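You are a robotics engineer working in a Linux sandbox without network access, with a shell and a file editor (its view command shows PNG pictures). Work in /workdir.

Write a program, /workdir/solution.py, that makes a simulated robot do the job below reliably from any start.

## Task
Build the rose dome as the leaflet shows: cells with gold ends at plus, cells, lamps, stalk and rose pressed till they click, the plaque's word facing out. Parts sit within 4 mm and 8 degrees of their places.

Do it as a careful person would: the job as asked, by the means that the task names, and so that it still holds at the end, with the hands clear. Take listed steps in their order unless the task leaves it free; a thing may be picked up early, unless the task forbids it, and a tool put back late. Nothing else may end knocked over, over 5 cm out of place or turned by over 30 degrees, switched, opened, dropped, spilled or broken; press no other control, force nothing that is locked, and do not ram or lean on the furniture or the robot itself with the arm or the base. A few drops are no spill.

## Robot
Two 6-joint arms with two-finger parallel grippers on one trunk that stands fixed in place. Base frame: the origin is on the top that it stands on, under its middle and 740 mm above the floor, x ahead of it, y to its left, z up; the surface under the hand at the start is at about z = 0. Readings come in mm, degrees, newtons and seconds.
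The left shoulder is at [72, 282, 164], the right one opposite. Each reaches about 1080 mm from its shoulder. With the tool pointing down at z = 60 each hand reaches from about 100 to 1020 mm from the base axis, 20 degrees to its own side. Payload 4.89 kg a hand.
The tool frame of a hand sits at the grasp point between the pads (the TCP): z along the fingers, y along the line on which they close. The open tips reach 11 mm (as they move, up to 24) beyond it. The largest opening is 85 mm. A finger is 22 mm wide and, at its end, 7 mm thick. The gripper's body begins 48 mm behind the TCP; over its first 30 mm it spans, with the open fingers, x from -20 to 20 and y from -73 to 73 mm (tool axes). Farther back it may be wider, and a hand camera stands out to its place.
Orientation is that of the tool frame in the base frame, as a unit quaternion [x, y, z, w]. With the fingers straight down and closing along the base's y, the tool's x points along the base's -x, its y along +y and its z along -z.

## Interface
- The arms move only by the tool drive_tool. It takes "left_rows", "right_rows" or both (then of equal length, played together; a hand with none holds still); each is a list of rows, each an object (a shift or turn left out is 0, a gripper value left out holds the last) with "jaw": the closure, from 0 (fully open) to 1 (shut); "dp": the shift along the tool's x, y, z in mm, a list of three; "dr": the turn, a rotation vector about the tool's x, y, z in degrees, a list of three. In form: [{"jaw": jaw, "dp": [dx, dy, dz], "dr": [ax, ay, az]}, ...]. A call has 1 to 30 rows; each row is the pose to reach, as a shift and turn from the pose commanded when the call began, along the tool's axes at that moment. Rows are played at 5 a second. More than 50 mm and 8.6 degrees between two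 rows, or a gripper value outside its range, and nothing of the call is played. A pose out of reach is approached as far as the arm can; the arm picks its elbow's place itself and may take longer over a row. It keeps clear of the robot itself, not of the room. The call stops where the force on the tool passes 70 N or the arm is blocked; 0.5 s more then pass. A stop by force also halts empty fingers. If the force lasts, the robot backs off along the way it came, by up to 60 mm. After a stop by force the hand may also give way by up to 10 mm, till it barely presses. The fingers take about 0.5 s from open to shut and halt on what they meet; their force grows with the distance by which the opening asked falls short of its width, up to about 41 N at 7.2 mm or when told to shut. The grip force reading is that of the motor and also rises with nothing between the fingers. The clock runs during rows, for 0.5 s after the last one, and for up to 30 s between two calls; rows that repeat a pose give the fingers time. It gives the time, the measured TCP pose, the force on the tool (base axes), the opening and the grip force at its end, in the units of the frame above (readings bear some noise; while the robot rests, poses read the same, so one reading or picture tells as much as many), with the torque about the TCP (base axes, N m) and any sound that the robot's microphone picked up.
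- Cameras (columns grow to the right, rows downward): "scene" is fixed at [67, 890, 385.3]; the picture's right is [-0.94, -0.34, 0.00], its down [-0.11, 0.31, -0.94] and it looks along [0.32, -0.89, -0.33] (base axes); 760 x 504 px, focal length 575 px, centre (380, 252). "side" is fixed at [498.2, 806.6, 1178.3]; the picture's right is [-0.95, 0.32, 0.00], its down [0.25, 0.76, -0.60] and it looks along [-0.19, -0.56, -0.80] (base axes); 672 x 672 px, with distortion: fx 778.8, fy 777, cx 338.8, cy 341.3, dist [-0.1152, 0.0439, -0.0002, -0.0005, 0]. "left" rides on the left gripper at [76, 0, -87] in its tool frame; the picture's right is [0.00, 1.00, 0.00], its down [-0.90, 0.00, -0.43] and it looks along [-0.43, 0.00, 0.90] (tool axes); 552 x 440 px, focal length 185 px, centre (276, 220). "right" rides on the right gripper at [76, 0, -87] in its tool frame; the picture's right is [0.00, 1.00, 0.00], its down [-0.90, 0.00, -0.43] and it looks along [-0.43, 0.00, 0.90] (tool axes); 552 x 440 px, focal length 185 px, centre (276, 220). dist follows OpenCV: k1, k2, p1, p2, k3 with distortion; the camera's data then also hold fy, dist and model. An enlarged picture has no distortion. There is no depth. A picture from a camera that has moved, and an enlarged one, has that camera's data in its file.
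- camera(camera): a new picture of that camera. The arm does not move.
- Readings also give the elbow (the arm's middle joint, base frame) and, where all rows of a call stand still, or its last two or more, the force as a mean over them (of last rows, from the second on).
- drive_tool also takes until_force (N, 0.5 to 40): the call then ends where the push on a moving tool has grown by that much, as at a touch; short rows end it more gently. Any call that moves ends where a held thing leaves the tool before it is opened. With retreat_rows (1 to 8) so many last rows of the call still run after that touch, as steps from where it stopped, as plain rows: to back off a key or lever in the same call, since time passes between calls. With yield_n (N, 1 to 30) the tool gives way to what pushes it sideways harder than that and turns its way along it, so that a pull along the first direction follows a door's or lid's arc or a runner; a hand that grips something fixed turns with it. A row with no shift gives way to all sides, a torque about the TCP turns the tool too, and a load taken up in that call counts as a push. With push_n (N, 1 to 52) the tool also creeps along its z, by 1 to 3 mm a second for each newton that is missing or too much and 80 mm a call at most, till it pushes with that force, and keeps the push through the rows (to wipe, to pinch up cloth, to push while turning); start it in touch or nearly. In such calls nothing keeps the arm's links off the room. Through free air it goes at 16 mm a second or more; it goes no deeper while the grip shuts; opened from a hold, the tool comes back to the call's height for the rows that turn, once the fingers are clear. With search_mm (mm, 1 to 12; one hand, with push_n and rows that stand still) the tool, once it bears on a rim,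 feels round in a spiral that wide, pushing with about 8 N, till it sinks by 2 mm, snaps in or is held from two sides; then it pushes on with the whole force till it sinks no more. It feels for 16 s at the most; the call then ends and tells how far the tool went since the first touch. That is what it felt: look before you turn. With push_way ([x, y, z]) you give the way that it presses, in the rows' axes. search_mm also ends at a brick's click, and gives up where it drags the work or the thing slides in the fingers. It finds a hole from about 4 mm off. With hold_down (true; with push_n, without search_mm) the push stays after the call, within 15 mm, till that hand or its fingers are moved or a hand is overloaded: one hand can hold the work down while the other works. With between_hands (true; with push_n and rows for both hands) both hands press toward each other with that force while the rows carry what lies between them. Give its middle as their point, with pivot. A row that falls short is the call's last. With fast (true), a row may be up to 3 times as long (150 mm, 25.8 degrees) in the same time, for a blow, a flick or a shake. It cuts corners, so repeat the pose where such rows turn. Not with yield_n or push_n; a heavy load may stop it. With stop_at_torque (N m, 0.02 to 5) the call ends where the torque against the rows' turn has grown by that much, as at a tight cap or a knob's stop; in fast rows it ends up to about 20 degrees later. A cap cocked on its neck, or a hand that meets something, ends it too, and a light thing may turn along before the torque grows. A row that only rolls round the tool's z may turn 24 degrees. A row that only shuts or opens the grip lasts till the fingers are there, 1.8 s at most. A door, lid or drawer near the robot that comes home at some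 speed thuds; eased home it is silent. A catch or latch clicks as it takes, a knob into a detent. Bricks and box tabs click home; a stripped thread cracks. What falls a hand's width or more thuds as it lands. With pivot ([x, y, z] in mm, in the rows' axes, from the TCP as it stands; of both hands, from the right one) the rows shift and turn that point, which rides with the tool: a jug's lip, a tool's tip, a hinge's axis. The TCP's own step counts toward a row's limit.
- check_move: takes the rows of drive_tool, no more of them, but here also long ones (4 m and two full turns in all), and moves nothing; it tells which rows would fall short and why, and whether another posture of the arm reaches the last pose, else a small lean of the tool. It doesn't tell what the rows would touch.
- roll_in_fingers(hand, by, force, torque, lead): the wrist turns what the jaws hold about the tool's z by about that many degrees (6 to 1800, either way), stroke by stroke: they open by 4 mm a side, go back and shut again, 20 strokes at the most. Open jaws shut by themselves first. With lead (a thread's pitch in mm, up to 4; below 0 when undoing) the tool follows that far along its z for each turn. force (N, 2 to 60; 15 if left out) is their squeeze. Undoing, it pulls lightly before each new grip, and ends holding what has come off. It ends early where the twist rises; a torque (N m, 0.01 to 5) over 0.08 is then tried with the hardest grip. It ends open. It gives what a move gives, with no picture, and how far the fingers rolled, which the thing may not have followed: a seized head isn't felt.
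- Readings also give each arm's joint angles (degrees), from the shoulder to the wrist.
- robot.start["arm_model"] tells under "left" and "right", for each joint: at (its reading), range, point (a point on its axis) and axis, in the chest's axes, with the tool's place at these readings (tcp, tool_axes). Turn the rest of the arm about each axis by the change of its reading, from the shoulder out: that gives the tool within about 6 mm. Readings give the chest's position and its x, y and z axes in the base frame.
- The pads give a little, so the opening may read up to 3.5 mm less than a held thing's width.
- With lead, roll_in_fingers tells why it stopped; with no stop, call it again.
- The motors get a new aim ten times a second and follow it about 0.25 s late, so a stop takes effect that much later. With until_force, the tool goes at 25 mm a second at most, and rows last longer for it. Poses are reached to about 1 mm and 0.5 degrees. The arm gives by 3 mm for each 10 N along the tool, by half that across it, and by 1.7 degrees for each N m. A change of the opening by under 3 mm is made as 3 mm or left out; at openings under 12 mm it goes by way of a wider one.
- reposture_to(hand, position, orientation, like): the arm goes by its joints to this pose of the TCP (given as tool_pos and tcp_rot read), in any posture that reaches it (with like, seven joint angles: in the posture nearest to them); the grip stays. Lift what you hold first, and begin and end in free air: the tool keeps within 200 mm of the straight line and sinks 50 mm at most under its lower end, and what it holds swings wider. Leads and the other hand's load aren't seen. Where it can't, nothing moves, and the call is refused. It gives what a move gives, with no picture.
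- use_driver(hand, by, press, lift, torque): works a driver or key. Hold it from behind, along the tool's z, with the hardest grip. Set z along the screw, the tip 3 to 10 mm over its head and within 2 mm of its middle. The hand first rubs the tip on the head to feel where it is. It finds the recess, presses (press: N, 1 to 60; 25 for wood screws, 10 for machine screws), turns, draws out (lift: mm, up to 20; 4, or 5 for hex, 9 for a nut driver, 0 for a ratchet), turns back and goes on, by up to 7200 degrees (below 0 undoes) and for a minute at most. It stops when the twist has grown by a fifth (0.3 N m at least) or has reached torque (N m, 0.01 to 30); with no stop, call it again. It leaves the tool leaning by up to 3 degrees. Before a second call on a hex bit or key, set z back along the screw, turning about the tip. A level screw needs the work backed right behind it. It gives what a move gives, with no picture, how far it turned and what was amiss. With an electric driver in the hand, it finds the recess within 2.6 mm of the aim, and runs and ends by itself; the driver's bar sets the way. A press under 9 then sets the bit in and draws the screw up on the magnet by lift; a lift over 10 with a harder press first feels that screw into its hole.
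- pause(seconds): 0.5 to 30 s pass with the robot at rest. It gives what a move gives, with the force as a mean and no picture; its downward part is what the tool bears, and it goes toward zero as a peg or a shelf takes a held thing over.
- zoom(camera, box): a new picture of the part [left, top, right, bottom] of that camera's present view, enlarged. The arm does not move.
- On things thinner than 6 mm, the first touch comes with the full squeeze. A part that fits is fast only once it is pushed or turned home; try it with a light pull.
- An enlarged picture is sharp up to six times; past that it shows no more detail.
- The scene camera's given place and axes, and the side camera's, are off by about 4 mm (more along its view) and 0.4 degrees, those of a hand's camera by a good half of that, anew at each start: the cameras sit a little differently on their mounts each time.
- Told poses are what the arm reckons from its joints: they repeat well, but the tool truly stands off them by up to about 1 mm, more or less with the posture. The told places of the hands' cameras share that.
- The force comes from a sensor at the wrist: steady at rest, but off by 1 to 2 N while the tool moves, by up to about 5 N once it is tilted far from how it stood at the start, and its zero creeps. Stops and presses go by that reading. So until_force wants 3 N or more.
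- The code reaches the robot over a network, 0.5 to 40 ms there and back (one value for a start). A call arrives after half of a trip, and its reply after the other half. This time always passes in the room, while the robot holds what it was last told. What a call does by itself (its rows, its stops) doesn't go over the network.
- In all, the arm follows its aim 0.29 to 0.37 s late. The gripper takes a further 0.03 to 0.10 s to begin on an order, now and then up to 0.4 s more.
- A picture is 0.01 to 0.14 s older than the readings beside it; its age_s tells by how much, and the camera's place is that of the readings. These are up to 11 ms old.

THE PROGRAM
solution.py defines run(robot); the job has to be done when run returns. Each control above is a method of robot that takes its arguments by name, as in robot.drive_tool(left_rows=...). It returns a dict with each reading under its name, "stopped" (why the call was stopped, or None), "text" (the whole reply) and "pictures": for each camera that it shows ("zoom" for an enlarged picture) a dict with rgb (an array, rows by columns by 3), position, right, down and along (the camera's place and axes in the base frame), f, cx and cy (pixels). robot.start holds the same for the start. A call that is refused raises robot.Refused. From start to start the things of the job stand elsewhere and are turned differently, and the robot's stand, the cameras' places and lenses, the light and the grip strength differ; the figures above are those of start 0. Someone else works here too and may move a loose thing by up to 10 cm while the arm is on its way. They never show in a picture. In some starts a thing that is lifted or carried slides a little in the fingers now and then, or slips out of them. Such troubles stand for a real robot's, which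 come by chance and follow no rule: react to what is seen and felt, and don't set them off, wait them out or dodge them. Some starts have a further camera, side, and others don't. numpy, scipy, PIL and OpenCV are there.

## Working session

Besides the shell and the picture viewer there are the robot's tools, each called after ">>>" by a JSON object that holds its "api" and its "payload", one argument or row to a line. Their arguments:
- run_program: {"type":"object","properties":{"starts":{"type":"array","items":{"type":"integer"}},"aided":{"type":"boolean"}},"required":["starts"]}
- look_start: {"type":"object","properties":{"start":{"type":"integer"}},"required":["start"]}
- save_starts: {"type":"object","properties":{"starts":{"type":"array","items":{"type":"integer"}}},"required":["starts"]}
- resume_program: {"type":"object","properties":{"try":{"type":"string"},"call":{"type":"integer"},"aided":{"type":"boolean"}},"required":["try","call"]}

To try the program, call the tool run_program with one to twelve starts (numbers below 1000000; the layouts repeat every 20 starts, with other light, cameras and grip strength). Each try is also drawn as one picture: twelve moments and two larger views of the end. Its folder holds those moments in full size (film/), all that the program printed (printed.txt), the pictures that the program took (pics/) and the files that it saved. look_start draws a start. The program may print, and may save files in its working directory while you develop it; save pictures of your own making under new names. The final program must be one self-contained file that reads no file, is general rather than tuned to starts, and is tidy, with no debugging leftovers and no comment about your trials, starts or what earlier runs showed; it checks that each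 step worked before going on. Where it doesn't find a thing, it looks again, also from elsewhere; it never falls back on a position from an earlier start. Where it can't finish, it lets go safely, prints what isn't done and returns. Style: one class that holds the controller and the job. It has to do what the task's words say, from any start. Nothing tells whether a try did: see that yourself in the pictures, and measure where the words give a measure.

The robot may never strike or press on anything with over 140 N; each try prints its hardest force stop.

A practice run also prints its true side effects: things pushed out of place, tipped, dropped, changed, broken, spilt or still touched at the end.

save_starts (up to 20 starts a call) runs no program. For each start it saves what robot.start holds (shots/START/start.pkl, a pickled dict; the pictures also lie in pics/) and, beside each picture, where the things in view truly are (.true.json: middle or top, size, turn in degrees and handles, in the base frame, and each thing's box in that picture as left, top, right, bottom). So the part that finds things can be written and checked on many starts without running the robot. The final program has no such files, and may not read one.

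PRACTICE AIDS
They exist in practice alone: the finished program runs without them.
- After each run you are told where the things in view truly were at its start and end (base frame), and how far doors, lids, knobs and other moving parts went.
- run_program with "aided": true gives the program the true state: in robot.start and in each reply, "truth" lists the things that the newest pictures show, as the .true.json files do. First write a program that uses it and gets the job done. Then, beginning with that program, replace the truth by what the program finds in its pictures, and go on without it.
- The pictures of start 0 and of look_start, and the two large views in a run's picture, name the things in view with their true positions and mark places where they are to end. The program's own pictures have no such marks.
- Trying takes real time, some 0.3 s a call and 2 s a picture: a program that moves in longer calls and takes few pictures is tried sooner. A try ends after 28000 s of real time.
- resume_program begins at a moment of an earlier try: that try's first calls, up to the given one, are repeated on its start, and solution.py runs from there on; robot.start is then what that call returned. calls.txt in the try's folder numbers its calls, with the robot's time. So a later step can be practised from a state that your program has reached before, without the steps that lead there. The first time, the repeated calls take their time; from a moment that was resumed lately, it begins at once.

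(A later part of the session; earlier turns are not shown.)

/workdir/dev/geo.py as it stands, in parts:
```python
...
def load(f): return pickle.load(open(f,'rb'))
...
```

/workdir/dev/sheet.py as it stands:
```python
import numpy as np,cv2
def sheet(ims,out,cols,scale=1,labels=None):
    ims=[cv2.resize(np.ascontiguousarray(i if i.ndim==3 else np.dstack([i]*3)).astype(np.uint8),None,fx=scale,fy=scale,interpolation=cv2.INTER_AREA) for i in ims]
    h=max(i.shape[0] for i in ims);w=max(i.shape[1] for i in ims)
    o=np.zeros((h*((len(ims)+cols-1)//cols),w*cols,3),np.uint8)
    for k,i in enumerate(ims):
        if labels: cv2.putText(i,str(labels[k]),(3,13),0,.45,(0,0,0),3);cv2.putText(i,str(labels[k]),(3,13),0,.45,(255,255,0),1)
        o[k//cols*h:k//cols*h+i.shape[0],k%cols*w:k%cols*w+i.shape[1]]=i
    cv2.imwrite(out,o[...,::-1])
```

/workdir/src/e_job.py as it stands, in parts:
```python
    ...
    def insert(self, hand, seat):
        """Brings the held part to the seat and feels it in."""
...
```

View /tmp/a.png

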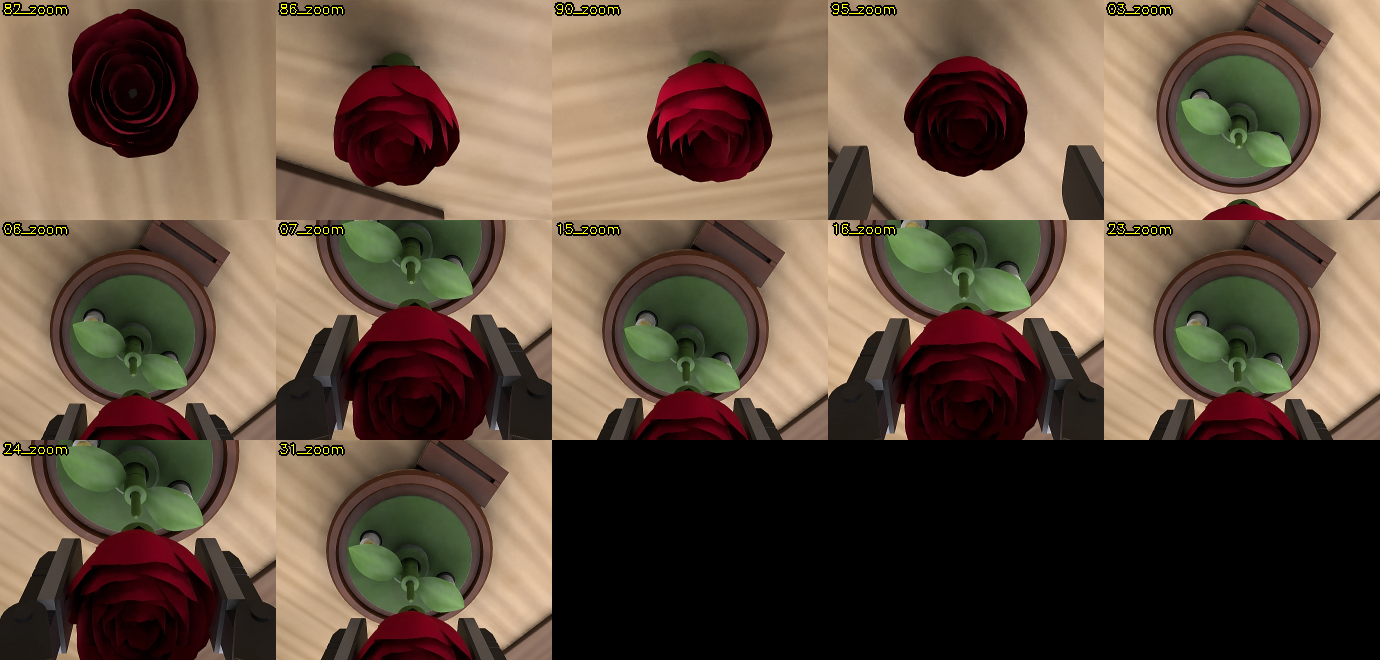

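>>> {"api": "run_program", "payload": {
  "starts": [313,314,315,316,317,318,319]
}}

```text
start 313: the program ran to its end; ended at 868 s after 624 calls; force stops 0; side effects: none; picture: runs/070_start313/film.png
truly, at the start (base frame, mm): dome base middle [280.0, 36.0, 15.0], turned 119.0 degrees; moss deck middle [456.0, 380.0, 17.0], turned 68.0 degrees; rose leaf collar middle [326.0, -395.0, 17.0], turned 127.0 degrees; brass plaque middle [262.0, -316.0, 22.0], turned -91.0 degrees; clear dome middle [443.0, -356.0, 88.0], turned 178.0 degrees; battery cell middle [251.0, 335.0, 15.0], turned -90.0 degrees; battery cell middle [251.0, 245.0, 15.0], turned -90.0 degrees; lamp plug middle [282.0, 282.0, 15.0], turned -167.0 degrees; lamp plug middle [427.0, 202.0, 15.0], turned 110.0 degrees; rose stalk middle [343.0, -201.0, 48.0], turned -91.0 degrees; velvet rose head middle [162.0, -191.0, 27.0], turned -141.0 degrees; rose dome leaflet middle [635.0, 3.0, 133.0], turned -91.0 degrees; rose dome trimmings board middle [367.0, -277.0, 11.0], turned -91.0 degrees; rose dome parts board middle [360.0, 290.0, 10.0], turned -90.0 degrees
truly, at the end (base frame, mm): dome base middle [278.0, 35.0, 15.0], turned 119.0 degrees; moss deck middle [266.0, 28.0, 33.0], turned -60.0 degrees; rose leaf collar middle [266.0, 28.0, 63.0], turned -59.0 degrees; brass plaque middle [340.0, 70.0, 20.0], turned 119.0 degrees; clear dome middle [267.0, 28.0, 104.0], turned -122.0 degrees; battery cell middle [290.0, 42.0, 14.0], turned 120.0 degrees; battery cell middle [242.0, 15.0, 14.0], turned 119.0 degrees; lamp plug middle [284.0, -3.0, 35.0], turned 136.0 degrees; lamp plug middle [248.0, 60.0, 35.0], turned 72.0 degrees; rose stalk middle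 [266.0, 28.0, 57.0], turned -61.0 degrees; velvet rose head middle [266.0, 28.0, 112.0], turned -126.0 degrees
The rose dome is built.

start 314: the program ran to its end; ended at 872 s after 651 calls; force stops 0; side effects: none; picture: runs/070_start314/film.png
truly, at the start (base frame, mm): dome base middle [334.0, -32.0, 15.0], turned -170.0 degrees; moss deck middle [462.0, 362.0, 17.0], turned 54.0 degrees; rose leaf collar middle [388.0, -238.0, 17.0], turned -16.0 degrees; brass plaque middle [182.0, -312.0, 22.0], turned -94.0 degrees; clear dome middle [430.0, -374.0, 86.0], turned 75.0 degrees; battery cell middle [205.0, 367.0, 15.0], turned -91.0 degrees; battery cell middle [203.0, 277.0, 15.0], turned -91.0 degrees; lamp plug middle [234.0, 207.0, 15.0], turned 4.0 degrees; lamp plug middle [242.0, 388.0, 15.0], turned 134.0 degrees; rose stalk middle [270.0, -203.0, 48.0], turned -94.0 degrees; velvet rose head middle [188.0, -154.0, 35.0], turned 142.0 degrees; rose dome leaflet middle [591.0, 8.0, 133.0], turned -90.0 degrees; rose dome trimmings board middle [290.0, -279.0, 11.0], turned -94.0 degrees; rose dome parts board middle [313.0, 319.0, 10.0], turned -91.0 degrees
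truly, at the end (base frame, mm): dome base middle [335.0, -35.0, 15.0], turned -170.0 degrees; moss deck middle [337.0, -49.0, 33.0], turned 10.0 degrees; rose leaf collar middle [337.0, -49.0, 63.0], turned 9.0 degrees; brass plaque middle [322.0, 37.0, 20.0], turned -170.0 degrees; clear dome middle [337.0, -49.0, 104.0], turned 130.0 degrees; battery cell middle [332.0, -21.0, 14.0], turned -170.0 degrees; battery cell middle [342.0, -76.0, 14.0], turned -171.0 degrees; lamp plug middle [372.0, -42.0, 35.0], turned 86.0 degrees; lamp plug middle [301.0, -54.0, 35.0], turned -75.0 degrees; rose stalk middle [337.0, -48.0, 58.0], turned -68.0 degrees; velvet rose head middle [337.0, -48.0, 113.0], turned 152.0 degrees
Trying again: the fingers met something on their way to the lamp
The rose dome is built.

start 315: the program ran to its end; ended at 856 s after 662 calls; force stops 0; side effects: none; picture: runs/070_start315/film.png
truly, at the start (base frame, mm): dome base middle [385.0, 44.0, 15.0], turned -24.0 degrees; moss deck middle [489.0, 357.0, 16.0], turned 83.0 degrees; rose leaf collar middle [330.0, -286.0, 17.0], turned 19.0 degrees; clear dome middle [477.0, -237.0, 88.0], turned 171.0 degrees; battery cell middle [217.0, 374.0, 15.0], turned -86.0 degrees; battery cell middle [223.0, 285.0, 15.0], turned -86.0 degrees; lamp plug middle [443.0, 256.0, 15.0], turned 98.0 degrees; lamp plug middle [356.0, 207.0, 8.0], turned -5.0 degrees; rose stalk middle [335.0, -155.0, 48.0], turned -90.0 degrees; velvet rose head middle [230.0, -206.0, 35.0], turned 95.0 degrees; rose dome leaflet middle [635.0, 55.0, 133.0], turned -90.0 degrees; rose dome parts board middle [329.0, 337.0, 10.0], turned -86.0 degrees; rose dome trimmings board middle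 [360.0, -230.0, 11.0], turned -90.0 degrees
truly, at the end (base frame, mm): dome base middle [384.0, 42.0, 15.0], turned -25.0 degrees; moss deck middle [390.0, 55.0, 33.0], turned -24.0 degrees; rose leaf collar middle [390.0, 55.0, 63.0], turned -25.0 degrees; brass plaque middle [353.0, -25.0, 20.0], turned -25.0 degrees; clear dome middle [390.0, 54.0, 104.0], turned -154.0 degrees; battery cell middle [378.0, 29.0, 14.0], turned -24.0 degrees; battery cell middle [401.0, 80.0, 14.0], turned -25.0 degrees; lamp plug middle [422.0, 39.0, 36.0], turned 66.0 degrees; lamp plug middle [357.0, 69.0, 36.0], turned 164.0 degrees; rose stalk middle [390.0, 54.0, 57.0], turned -85.0 degrees; velvet rose head middle [389.0, 54.0, 111.0], turned 107.0 degrees
Trying again: the right hand was stopped: stopped in row 5 (right hand): the held thing left the tool; the commanded pose is now the measured one
The rose dome is built.

start 316: the program ran to its end; ended at 869 s after 648 calls; force stops 0; side effects: none; picture: runs/070_start316/film.png
truly, at the start (base frame, mm): dome base middle [390.0, -59.0, 15.0], turned 71.0 degrees; moss deck middle [446.0, 266.0, 17.0], turned -154.0 degrees; rose leaf collar middle [439.0, -235.0, 17.0], turned -145.0 degrees; brass plaque middle [255.0, -379.0, 22.0], turned -91.0 degrees; clear dome middle [441.0, -378.0, 88.0], turned 164.0 degrees; battery cell middle [255.0, 279.0, 15.0], turned -91.0 degrees; battery cell middle [253.0, 189.0, 15.0], turned -91.0 degrees; lamp plug middle [329.0, 320.0, 15.0], turned 81.0 degrees; lamp plug middle [295.0, 334.0, 15.0], turned -8.0 degrees; rose stalk middle [338.0, -266.0, 48.0], turned -91.0 degrees; velvet rose head middle [248.0, -237.0, 35.0], turned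 -26.0 degrees; rose dome trimmings board middle [361.0, -341.0, 11.0], turned -91.0 degrees; rose dome leaflet middle [636.0, -72.0, 133.0], turned -90.0 degrees; rose dome parts board middle [363.0, 232.0, 10.0], turned -91.0 degrees
truly, at the end (base frame, mm): dome base middle [389.0, -59.0, 15.0], turned 71.0 degrees; moss deck middle [377.0, -55.0, 33.0], turned 71.0 degrees; rose leaf collar middle [377.0, -55.0, 64.0], turned -110.0 degrees; brass plaque middle [459.0, -82.0, 20.0], turned 71.0 degrees; clear dome middle [378.0, -55.0, 104.0], turned -155.0 degrees; battery cell middle [403.0, -64.0, 14.0], turned 71.0 degrees; battery cell middle [350.0, -46.0, 14.0], turned 71.0 degrees; lamp plug middle [365.0, -89.0, 35.0], turned 82.0 degrees; lamp plug middle [388.0, -21.0, 35.0], turned 55.0 degrees; rose stalk middle [376.0, -55.0, 58.0], turned -65.0 degrees; velvet rose head middle [376.0, -55.0, 112.0], turned -14.0 degrees
Trying again: the cell is no longer where it was
The rose dome is built.

start 317: the program ran to its end; ended at 1204 s after 876 calls; force stops 0; side effects: none; picture: runs/070_start317/film.png
truly, at the start (base frame, mm): dome base middle [320.0, 58.0, 15.0], turned 37.0 degrees; moss deck middle [388.0, 254.0, 17.0], turned 95.0 degrees; rose leaf collar middle [317.0, -357.0, 15.0], turned 105.0 degrees; brass plaque middle [255.0, -270.0, 22.0], turned -90.0 degrees; clear dome middle [457.0, -247.0, 88.0], turned 85.0 degrees; battery cell middle [248.0, 412.0, 15.0], turned -97.0 degrees; battery cell middle [237.0, 323.0, 15.0], turned -97.0 degrees; lamp plug middle [390.0, 361.0, 15.0], turned -122.0 degrees; lamp plug middle [281.0, 405.0, 15.0], turned -129.0 degrees; rose stalk middle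 [335.0, -155.0, 48.0], turned -90.0 degrees; velvet rose head middle [166.0, -188.0, 27.0], turned 20.0 degrees; rose dome leaflet middle [637.0, 19.0, 133.0], turned -90.0 degrees; rose dome trimmings board middle [360.0, -230.0, 11.0], turned -90.0 degrees; rose dome parts board middle [350.0, 354.0, 10.0], turned -97.0 degrees
truly, at the end (base frame, mm): dome base middle [319.0, 58.0, 15.0], turned 38.0 degrees; moss deck middle [310.0, 67.0, 33.0], turned -142.0 degrees; rose leaf collar middle [310.0, 68.0, 63.0], turned -143.0 degrees; brass plaque middle [363.0, 1.0, 20.0], turned 38.0 degrees; clear dome middle [311.0, 68.0, 104.0], turned 137.0 degrees; battery cell middle [328.0, 46.0, 14.0], turned 38.0 degrees; battery cell middle [294.0, 90.0, 14.0], turned 38.0 degrees; lamp plug middle [282.0, 46.0, 35.0], turned 56.0 degrees; lamp plug middle [339.0, 90.0, 36.0], turned -29.0 degrees; rose stalk middle [311.0, 68.0, 58.0], turned -74.0 degrees; velvet rose head middle [311.0, 69.0, 113.0], turned 43.0 degrees
Trying again: the right hand was stopped: stopped in row 10 (right hand): the held thing left the tool; the commanded pose is now the measured one
Trying again: the right hand was stopped: stopped in row 12 (right hand): the held thing left the tool; the commanded pose is now the measured one
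Trying again: the right hand was stopped: stopped in row 19 (right hand): the held thing left the tool; the commanded pose is now the measured one
The rose dome is built.

start 318: the program ran to its end; ended at 715 s after 544 calls; force stops 0; side effects: none; picture: runs/070_start318/film.png
truly, at the start (base frame, mm): dome base middle [324.0, 11.0, 15.0], turned -98.0 degrees; moss deck middle [334.0, 218.0, 17.0], turned 23.0 degrees; rose leaf collar middle [321.0, -344.0, 17.0], turned 30.0 degrees; brass plaque middle [244.0, -273.0, 22.0], turned -88.0 degrees; clear dome middle [425.0, -186.0, 88.0], turned 164.0 degrees; battery cell middle [239.0, 382.0, 15.0], turned -109.0 degrees; battery cell middle [210.0, 297.0, 15.0], turned -109.0 degrees; lamp plug middle [409.0, 399.0, 15.0], turned 32.0 degrees; lamp plug middle [336.0, 401.0, 15.0], turned 22.0 degrees; rose stalk middle [320.0, -155.0, 48.0], turned -88.0 degrees; velvet rose head middle [175.0, -179.0, 27.0], turned 42.0 degrees; rose dome leaflet middle [639.0, 35.0, 133.0], turned -90.0 degrees; rose dome parts board middle [328.0, 305.0, 10.0], turned -109.0 degrees; rose dome trimmings board middle [348.0, -229.0, 11.0], turned -88.0 degrees
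truly, at the end (base frame, mm): dome base middle [324.0, 11.0, 15.0], turned -98.0 degrees; moss deck middle [337.0, 10.0, 33.0], turned -97.0 degrees; rose leaf collar middle [337.0, 10.0, 63.0], turned 83.0 degrees; brass plaque middle [253.0, 20.0, 20.0], turned -98.0 degrees; clear dome middle [338.0, 10.0, 104.0], turned -173.0 degrees; battery cell middle [310.0, 13.0, 13.0], turned -97.0 degrees; battery cell middle [365.0, 6.0, 13.0], turned -98.0 degrees; lamp plug middle [333.0, -26.0, 35.0], turned 99.0 degrees; lamp plug middle [342.0, 45.0, 35.0], turned 56.0 degrees; rose stalk middle [337.0, 10.0, 57.0], turned -65.0 degrees; velvet rose head middle [337.0, 9.0, 111.0], turned 50.0 degrees
The rose dome is built.

start 319: the program ran to its end; ended at 800 s after 602 calls; force stops 0; side effects: none; picture: runs/070_start319/film.png
truly, at the start (base frame, mm): dome base middle [208.0, 3.0, 15.0], turned -126.0 degrees; moss deck middle [413.0, 333.0, 17.0], turned 92.0 degrees; rose leaf collar middle [271.0, -340.0, 17.0], turned 63.0 degrees; brass plaque middle [211.0, -366.0, 22.0], turned -87.0 degrees; clear dome middle [399.0, -399.0, 88.0], turned -88.0 degrees; battery cell middle [187.0, 299.0, 15.0], turned -87.0 degrees; battery cell middle [192.0, 209.0, 15.0], turned -87.0 degrees; lamp plug middle [353.0, 178.0, 15.0], turned -40.0 degrees; lamp plug middle [234.0, 250.0, 15.0], turned -12.0 degrees; rose stalk middle [286.0, -247.0, 48.0], turned -87.0 degrees; velvet rose head middle [176.0, -221.0, 35.0], turned 67.0 degrees; rose dome leaflet middle [585.0, -45.0, 133.0], turned -90.0 degrees; rose dome trimmings board middle [314.0, -321.0, 11.0], turned -87.0 degrees; rose dome parts board middle [298.0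, 260.0, 10.0], turned -87.0 degrees
truly, at the end (base frame, mm): dome base middle [206.0, 4.0, 15.0], turned -126.0 degrees; moss deck middle [217.0, -3.0, 33.0], turned -126.0 degrees; rose leaf collar middle [217.0, -4.0, 63.0], turned 54.0 degrees; brass plaque middle [147.0, 46.0, 20.0], turned -126.0 degrees; clear dome middle [217.0, -3.0, 104.0], turned -20.0 degrees; battery cell middle [194.0, 13.0, 14.0], turned -126.0 degrees; battery cell middle [239.0, -20.0, 14.0], turned -126.0 degrees; lamp plug middle [238.0, 26.0, 36.0], turned -17.0 degrees; lamp plug middle [196.0, -33.0, 35.0], turned 72.0 degrees; rose stalk middle [217.0, -4.0, 58.0], turned -49.0 degrees; velvet rose head middle [217.0, -4.0, 111.0], turned 91.0 degrees
The rose dome is built.
```

```bash
cd /workdir; cat > dev/pattern.py <<'E'
import sys
for d in sys.argv[1:]:
    L=[l.split() for l in open('runs/%s/calls.txt'%d)]
    out=[];last=0
    for l in L:
        t=float(l[1])
        if l[3]=='zoom': out.append('Z')
        elif l[3]=='drive_tool': out.append('%.1f'%(t-last))
        if int(l[0])%25==0: out.append('[#%s]'%l[0])
        last=t
    print(d,' '.join(out[-230:]).replace('Z Z Z Z','SURVEY'))
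E
python3 dev/pattern.py 070_start314; cd runs/070_start317/pics; ls *_zoom.png | wc -l; python3 - <<'E'
import glob,json,cv2,sys
sys.path.insert(0,'/workdir/dev')
from sheet import sheet
fs=[f for f in sorted(glob.glob('*_zoom.png')) if int(f.split('_')[0])>430]
fs=[f for f in fs if json.load(open(f[:-3]+'json'))['position'][2]<420]
print(len(fs))
sheet([cv2.imread(f)[...,::-1] for f in fs],'/tmp/a.png',12,0.23,[f.split('_')[0] for f in fs])
E
```

```text
070_start314 Z 3.7 Z [#375] 2.1 Z 4.1 Z 5.7 0.9 Z 2.1 2.9 1.7 2.3 5.7 Z 1.8 Z Z 1.1 1.5 [#400] 1.4 2.0 1.3 1.3 1.3 1.3 1.3 1.3 1.3 Z 1.6 2.1 2.7 Z Z 2.3 1.7 3.8 1.3 1.3 1.3 2.9 2.9 1.3 [#425] 1.5 2.7 5.3 2.9 SURVEY 3.5 Z 2.5 Z 4.0 Z 4.1 Z 2.1 [#450] 2.7 1.7 2.3 2.6 Z 1.9 Z Z 1.1 2.5 1.4 2.5 1.3 1.3 1.3 1.3 1.3 1.3 1.3 1.7 2.7 Z [#475] Z 4.1 SURVEY 3.9 Z 2.1 Z 4.1 Z 2.9 Z 2.1 2.9 1.7 2.3 [#500] 3.1 Z 1.9 Z Z 1.1 1.3 1.4 5.7 3.6 1.1 1.7 2.7 Z Z 4.1 SURVEY [#525] 4.1 Z 2.5 Z 4.1 Z 4.3 Z 2.1 2.9 1.7 2.3 3.0 Z 1.9 Z Z [#550] 1.2 1.5 1.4 2.5 1.3 1.3 1.3 1.3 1.1 1.7 2.7 Z Z 3.9 SURVEY 3.7 Z 4.8 Z [#575] 4.1 Z 4.9 Z 5.7 Z 2.1 2.7 1.7 2.3 5.3 Z 1.9 Z Z 1.1 1.5 [#600] 1.4 3.2 1.5 1.1 1.7 2.7 Z Z 4.9 SURVEY 3.3 Z 2.3 Z 4.3 Z [#625] 3.5 Z 2.1 2.7 1.9 2.3 4.3 Z 1.9 Z Z 1.1 5.7 1.4 2.7 1.1 1.7 2.7 Z Z [#650] 4.5
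223
82
```

View /tmp/a.png

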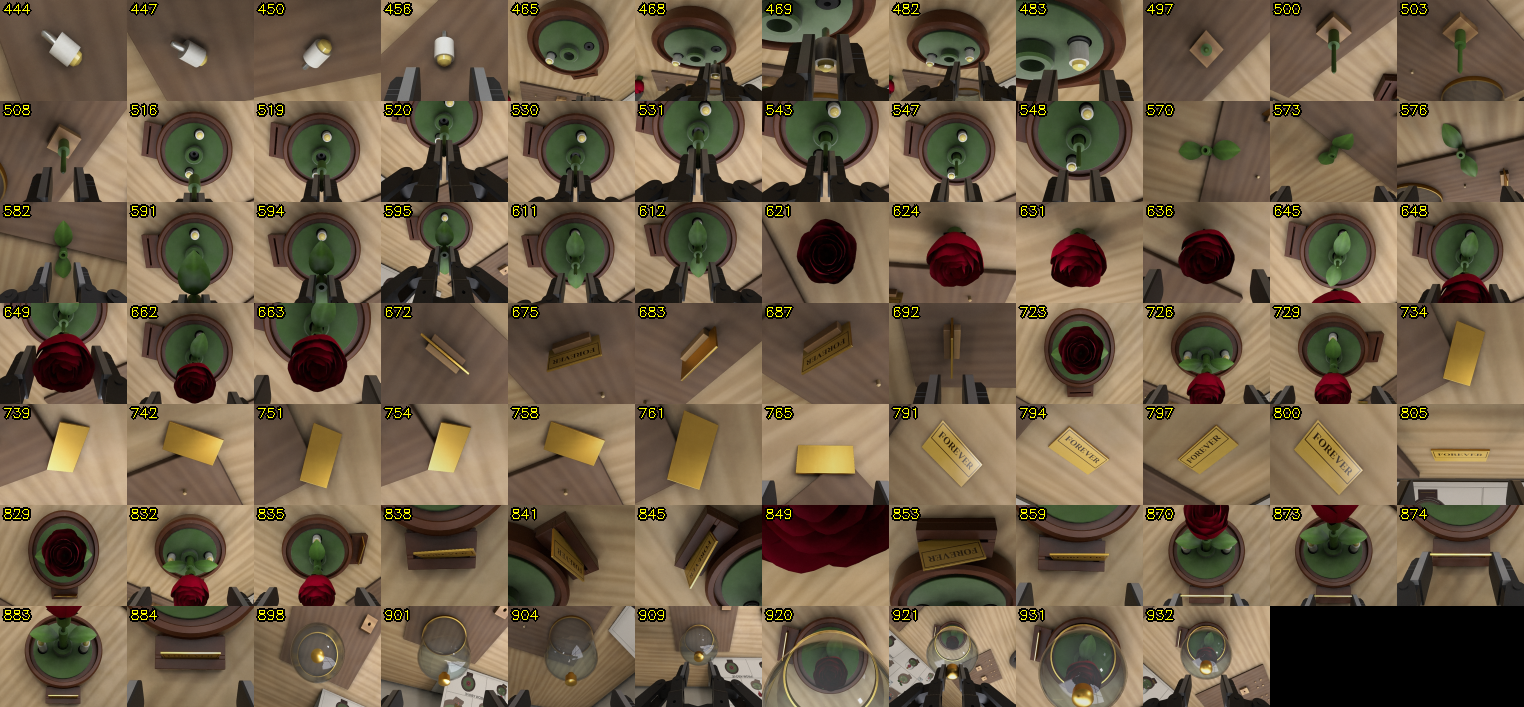

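```bash
cd /workdir; python3 dev/proof.py 070_start313:279,35,119 070_start314:334,-33,-170 070_start315:385,43,-24 070_start316:390,-59,71 070_start317:320,58,37 070_start318:324,11,-98 070_start319:207,3,-126; cat src/b_vision.py
```

```text
# ---------------------------------------------------------------- pictures

def ramp(value, low, high):
    return np.clip((value - low) / (high - low), 0, 1)


# Each colour field rises by about 1 on entering that colour. u = log(R/G), v = log(G/B), b = log(brightness).
FIELDS = {
    "blue": lambda u, v, b: ramp(-u - v, -0.2, 0.55),
    "green": lambda u, v, b: ramp(0.3 * v - u, -0.08, 0.25),
    "leaf": lambda u, v, b: FIELDS["green"](u, v, b) * (1 + ramp(v - u, 0.68, 0.88)),
    "brass": lambda u, v, b: ramp(v - np.maximum(0, u - 0.42), 0.25, 0.6) * ramp(u, -0.14, -0.06),
    "gilt": lambda u, v, b: np.maximum(FIELDS["brass"](u, v, b), ramp(v - 1.4 * abs(u), 0.03, 0.15) * ramp(u, -0.1, -0.04)),
    "red": lambda u, v, b: np.maximum(ramp(u - v, 0.35, 1.0), ramp(b - 0.4 * u, 3.3, 2.7)),
    "walnut": lambda u, v, b: 2.0 * np.clip(u - v, -0.1, 0.3) - 0.7 * b,
    "redwood": lambda u, v, b: ramp(u - v, 0.06, 0.2),
    "pine": lambda u, v, b: ramp(u + v, 0.15, 0.4),
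    "white": lambda u, v, b: b - 2.0 * np.clip(u + v, 0.0, 0.5),
    "dark": lambda u, v, b: -1.3 * b,
    "light": lambda u, v, b: 1.3 * b,
}
TABLE_TINT = np.array([1.185, 1.0, 0.78])


def camera_pose(picture):
    return frame(picture["position"], picture["along"], picture["right"])


def white_balance(rgb):
    """Gains that give the wood, which fills most of an overview, its usual tint."""
    pixels = rgb[::5, ::5].reshape(-1, 3) + 1.0
    pixels = pixels[(pixels.max(1) < 245) & (pixels.sum(1) > np.percentile(pixels.sum(1), 25))]
    return TABLE_TINT / np.median(pixels / pixels[:, 1:2], axis=0)


def stitched(tiles):
    """One picture from equally enlarged parts of one camera's view."""
    cx, cy = (max(tile[key] for tile in tiles) for key in ("cx", "cy"))
    height, width = tiles[0]["rgb"].shape[:2]
    size = (width + int(max(cx - tile["cx"] for tile in tiles)), height + int(max(cy - tile["cy"] for tile in tiles)))
    rgb = np.zeros((size[1], size[0], 3), np.uint8)
    for tile in tiles:
        offset = np.float32([[1, 0, cx - tile["cx"]], [0, 1, cy - tile["cy"]]])
        rgb = cv2.warpAffine(tile["rgb"], offset, size, rgb, cv2.INTER_LINEAR, cv2.BORDER_TRANSPARENT)
    return dict(tiles[0], rgb=rgb, cx=cx, cy=cy)


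def make_view(picture, gains, camera, masks=()):
    """A picture as colour coordinates, with its camera's pose. masks: (points, is a gap) of what hides parts of it."""
    red, green, blue = np.log(cv2.GaussianBlur(picture["rgb"].astype(np.float32), (0, 0), 1.0) * np.float32(gains) + 10).T
    view = SimpleNamespace(colour=((red - green).T, (green - blue).T, ((red + green + blue) / 3).T), fields={},
                           camera=camera, f=picture["f"], centre=np.array([picture["cx"], picture["cy"]]) - 0.5,
                           free=np.ones(red.T.shape, np.uint8))
    for points, gap in masks:
        cv2.fillConvexPoly(view.free, cv2.convexHull(project(view, points).astype(np.int32)), int(gap))
    return view


def field(view, colour):
    if colour not in view.fields:
        view.fields[colour] = np.ascontiguousarray(FIELDS[colour](*view.colour), np.float32)
    return view.fields[colour]


def project(view, points):
    seen = place(inverse(view.camera), points)
    return view.centre + view.f * seen[..., :2] / np.maximum(seen[..., 2:], 1.0)


def sight(view, pixels):
    flat = (np.asarray(pixels, float) - view.centre) / view.f
    return np.concatenate([flat, np.ones_like(flat[..., :1])], -1) @ view.camera[:3, :3].T


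def on_level(view, pixels, height):
    way = sight(view, pixels)
    return place(view.camera) + way * (height - view.camera[2, 3]) / np.minimum(way[..., 2:], -1e-3)


def sample(image, pixels):
    pixels = np.asarray(pixels, np.float32)
    grid = pixels.reshape(-1, pixels.shape[-2], 2)
    return cv2.remap(image, grid, None, cv2.INTER_LINEAR, borderMode=cv2.BORDER_REPLICATE).reshape(pixels.shape[:-1])


def in_sight(view, pixels):
    inside = ((pixels > 2) & (pixels < np.array(view.free.shape[::-1]) - 3)).all(-1)
    return inside & (sample(view.free, pixels) > 0)


# ---------------------------------------------------------------- fitting models to pictures

def contour(kind, pose, view):
    """Points of the model's visible outlines: (shape, point, pixel, outward normal) for each shape."""
    eye = place(inverse(pose), place(view.camera))
    hulls = []
    for shape in kind.shapes:
        pixels = project(view, place(pose, shape.points))
        order = cv2.convexHull(pixels.astype(np.float32), returnPoints=False)[:, 0]
        corners = pixels[order]
        sides = np.roll(corners, -1, 0) - corners
        hulls.append((shape.points[order], corners, sides, unit(sides[:, ::-1] * (1, -1))))
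    for shape, (points, corners, sides, normals) in zip(kind.shapes, hulls):
        if shape.colour is None or (shape.flat and eye[2] < points[0, 2]):
            continue
        run = np.concatenate([[0], np.cumsum(length(sides))])
        at = (np.arange(shape.count) + 0.5) * run[-1] / shape.count
        side = np.minimum(np.searchsorted(run, at, "right") - 1, len(sides) - 1)
        share = ((at - run[side]) / np.maximum(length(sides[side]), 1e-6))[:, None]
        local = points[side] * (1 - share) + np.roll(points, -1, 0)[side] * share
        pixels = project(view, place(pose, local))
        shown = in_sight(view, pixels)
        for other, (_, rim, _, outward) in zip(kind.shapes, hulls):
            if other is not shape and not other.flat:
                inside = (pixels @ outward.T - (rim * outward).sum(1)).max(1) < 1.5
                nearer = (eye[2] - local[:, 2]) * (other.points[:, 2].mean() - local[:, 2]) > 0
                shown &= ~(inside & (nearer | (other.colour == shape.colour and not shape.flat)))
        if shown.any():
            yield shape, place(pose, local[shown]), pixels[shown], normals[side][shown]


def falls(shape, view, lines):
    """How sharply the shape's colour ends along lines of pixels. Green before green shows by shading and richness."""
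    fall = lambda profile: (profile[:, :-4] + profile[:, 1:-3] - profile[:, 3:-1] - profile[:, 4:]) / 2
    profile = shape.sign * sample(field(view, shape.colour), lines)
    if shape.colour != "green":
        return fall(profile)
    shading = 0.4 * np.tanh(2.5 * abs(fall(sample(field(view, "light"), lines))))
    richness = 0.35 * fall(sample(field(view, "leaf"), lines))
    return np.maximum(fall(profile), np.maximum(shading, richness) * np.minimum(profile[:, :-4], profile[:, 4:]))


def edges(kind, pose, view, span):
    """Looks for the model's edges within the span. Rows: point, normal of the edge's plane, gap, weight, found."""
    rows = [np.zeros((0, 9))]
    for shape, points, pixels, normals in contour(kind, pose, view):
        size = place(inverse(view.camera), points)[:, 2] / view.f
        half = int(np.clip(span / size.mean(), 4, 18)) + 3
        step = max(1.0, span / size.mean() / 18)
        offsets = np.arange(-half, half + 1) * step
        fall = falls(shape, view, pixels[:, None] + offsets[:, None] * normals[:, None])
        best = 1 + np.argmax(fall[:, 1:-1] * np.exp(-0.5 * (offsets[3:-3] / offsets[-3]) ** 2), axis=1)
        before, peak, after = (fall[np.arange(len(best)), best + k] for k in (-1, 0, 1))
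        fine = np.clip((after - before) / np.maximum(2 * (2 * peak - before - after), 1e-6), -1, 1)
        found = pixels + (offsets[2:-2][best] + fine * step)[:, None] * normals
        plane = unit(np.cross(sight(view, found + normals[:, ::-1] * (-1, 1)), sight(view, found)))
        gap = -((points - place(view.camera)) * plane).sum(1)
        strength = ramp(peak, 0.06, 0.3) * (peak >= np.maximum(before, after))
        noise = np.hypot(shape.slack, size)
        rows.append(np.column_stack([points, plane, gap, 1 / noise, strength]))
    return np.vstack(rows)


def fit(kind, seed, views, spread, spans=(8, 5, 3, 2, 1.2), mount=None):
    """Fits the model's pose to the views. spread: how far each of the six coordinates may stray from the seed.

    With mount (the like for the camera), the cameras' common error is fitted too and the views are corrected.
    Returns the pose, the share of the outline that the pictures bear out, and the cameras' correction.
    """
    pose, correction, rows = seed, np.eye(4), np.zeros((0, 9))
    stiffness = 1 / np.square(np.concatenate([spread, mount or ()]))
    moved = np.zeros(len(stiffness))
    for span in spans:
        middle = place(pose, kind.spot)
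        matches = [edges(kind, pose, view, span) for view in views]
        rows = np.vstack(matches)
        if len(rows) < 12:
            return pose, 0.0, correction
        point, plane, gap, weight, strength = rows[:, :3], rows[:, 3:6], rows[:, 6], rows[:, 7], rows[:, 8]
        slopes = np.hstack([plane, np.radians(np.cross(point - middle, plane))])
        if mount:
            slopes = np.hstack([slopes, np.vstack([
                -np.hstack([m[:, 3:6] @ v.camera[:3, :3],
                            np.radians(np.cross(m[:, :3] - place(v.camera), m[:, 3:6])) @ v.camera[:3, :3]])
                for m, v in zip(matches, views)])])
        change = np.zeros(len(moved))
        for scale in span * np.array([0.8, 0.5, 0.3, 0.2, 0.15]):
            miss = (gap - slopes @ change) / np.hypot(scale, 1 / weight)
            trust = 0.2 * strength * weight ** 2 / (1 + miss ** 2) ** 2
            change = np.linalg.solve(slopes.T * trust @ slopes + np.diag(stiffness), slopes.T * trust @ gap - stiffness * moved)
        moved += change
        pose = shift(middle + change[:3]) @ turn(change[3:6]) @ shift(-middle) @ pose
        if mount:
            nudge = shift(change[6:9]) @ turn(change[9:])
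            correction = correction @ nudge
            for view in views:
                view.camera = view.camera @ nudge
        rows[:, 6] -= slopes @ change
    return pose, float(np.mean(rows[:, 8] * np.exp(-0.125 * (rows[:, 6] * rows[:, 7]) ** 2))), correction


def blobs(kind, view):
    """Outlines of the patches that stand out in the part's colour."""
    size = view.camera[2, 3] / view.f
    box = lambda mm: np.ones((int(mm / size) | 1,) * 2, np.uint8)
    relief = cv2.morphologyEx(field(view, kind.colour), cv2.MORPH_TOPHAT, box(kind.breadth))
    for contrast in kind.contrasts:
        mask = cv2.morphologyEx((relief > contrast).astype(np.uint8) & view.free, cv2.MORPH_CLOSE, box(kind.bridge))
        for outline in cv2.findContours(mask, cv2.RETR_LIST, cv2.CHAIN_APPROX_NONE)[0]:
            if len(outline) > 12 and cv2.contourArea(outline, oriented=True) < 0:
                yield outline


def overlap(kind, pose, view, outline):
    """How well the pieces that give the part its colour cover the outlined patch."""
    model, seen = np.zeros((2,) + view.free.shape, np.uint8)
    for index in kind.marked:
        hull = cv2.convexHull(np.round(project(view, place(pose, kind.shapes[index].points))).astype(np.int32))
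        cv2.fillConvexPoly(model, hull, 1)
    cv2.drawContours(seen, [outline], 0, 1, -1)
    return np.count_nonzero(model & seen) / max(np.count_nonzero((model | seen) & view.free), 1)


def seeds(kind, view, outline, level):
    """The poses at rest in which the part could make the outlined patch."""
    moments = cv2.moments(outline)
    if moments["m00"] < 8:
        return
    pixel = np.array([moments["m10"], moments["m01"]]) / moments["m00"]
    for attitude, height, yaws in kind.rests:
        spot = on_level(view, pixel, height + level)
        way = sight(view, pixel)
        area = moments["m00"] * (length(spot - place(view.camera)) / view.f) ** 2 / length(way) ** 3
        if kind.area[0] < area < kind.area[1]:
            flat = on_level(view, outline[:, 0], spot[2])[:, :2]
            long = bearing(np.linalg.eigh(np.cov(flat.T))[1][:, 1])
            for yaw in yaws:
                yield shift(spot) @ turn(Z, long + yaw) @ attitude @ shift(-np.array(kind.spot))


def detect(kind, views, allowed, level):
    """The things of this kind that the views show lying at about that level, the surest first."""
    found = []
    for outline in blobs(kind, views[0]):
        spread = kind.spread if len(views) > 1 else np.minimum(kind.spread, (20, 20, 3, 6, 6, 40))
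        rate = lambda result: (result[1] * overlap(kind, result[0], views[0], outline) ** 0.5, result[0])
        rough = [rate(fit(kind, seed, views, spread, (12, 8, 4)))
                 for seed in seeds(kind, views[0], outline, level) if allowed(place(seed, kind.spot))]
        rough.sort(key=lambda entry: -entry[0])
        fine = [rate(fit(kind, pose, views, spread, (4, 3, 2, 1.2))) for _, pose in rough[:3]]
        found += [max(fine, key=lambda entry: entry[0])] if fine else []
    things = []
    for score, pose in sorted(found, key=lambda entry: -entry[0]):
        if all(length(place(pose, kind.spot) - place(other.pose, kind.spot)) > 10 for other in things):
            things.append(SimpleNamespace(kind=kind, pose=pose, score=score))
    return things


def locate(panel, views, xs, ys):
    """Searches the table for a large rectangular panel that faces the robot."""
    around = np.linspace(-1, 1, 12)
    ring = np.vstack([cuboid(around, (-1, 1), (0,)), cuboid((-1, 1), around, (0,))])
    grid = cuboid(xs, ys, (0,))[:, None]
    best = (-np.inf, None)
    for yaw in range(-30, 31, 3):
        rims = [grid + place(turn(Z, yaw) @ panel.face, ring * (np.append(panel.half, 0) + rim)) for rim in (-5, 5)]
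        score = np.zeros(len(grid))
        for view in views:
            inner, outer = (project(view, rim) for rim in rims)
            step = sample(field(view, panel.colour), inner) - sample(field(view, panel.colour), outer)
            score += (np.clip(step, -0.4, 0.4) * (in_sight(view, inner) & in_sight(view, outer))).sum(1)
        if score.max() > best[0]:
            best = (score.max(), shift(grid[score.argmax(), 0]) @ turn(Z, yaw))
    return best[1]


def brightness(view, pose, points):
    return sample(field(view, "light"), project(view, place(pose, points))[None])[0]
```

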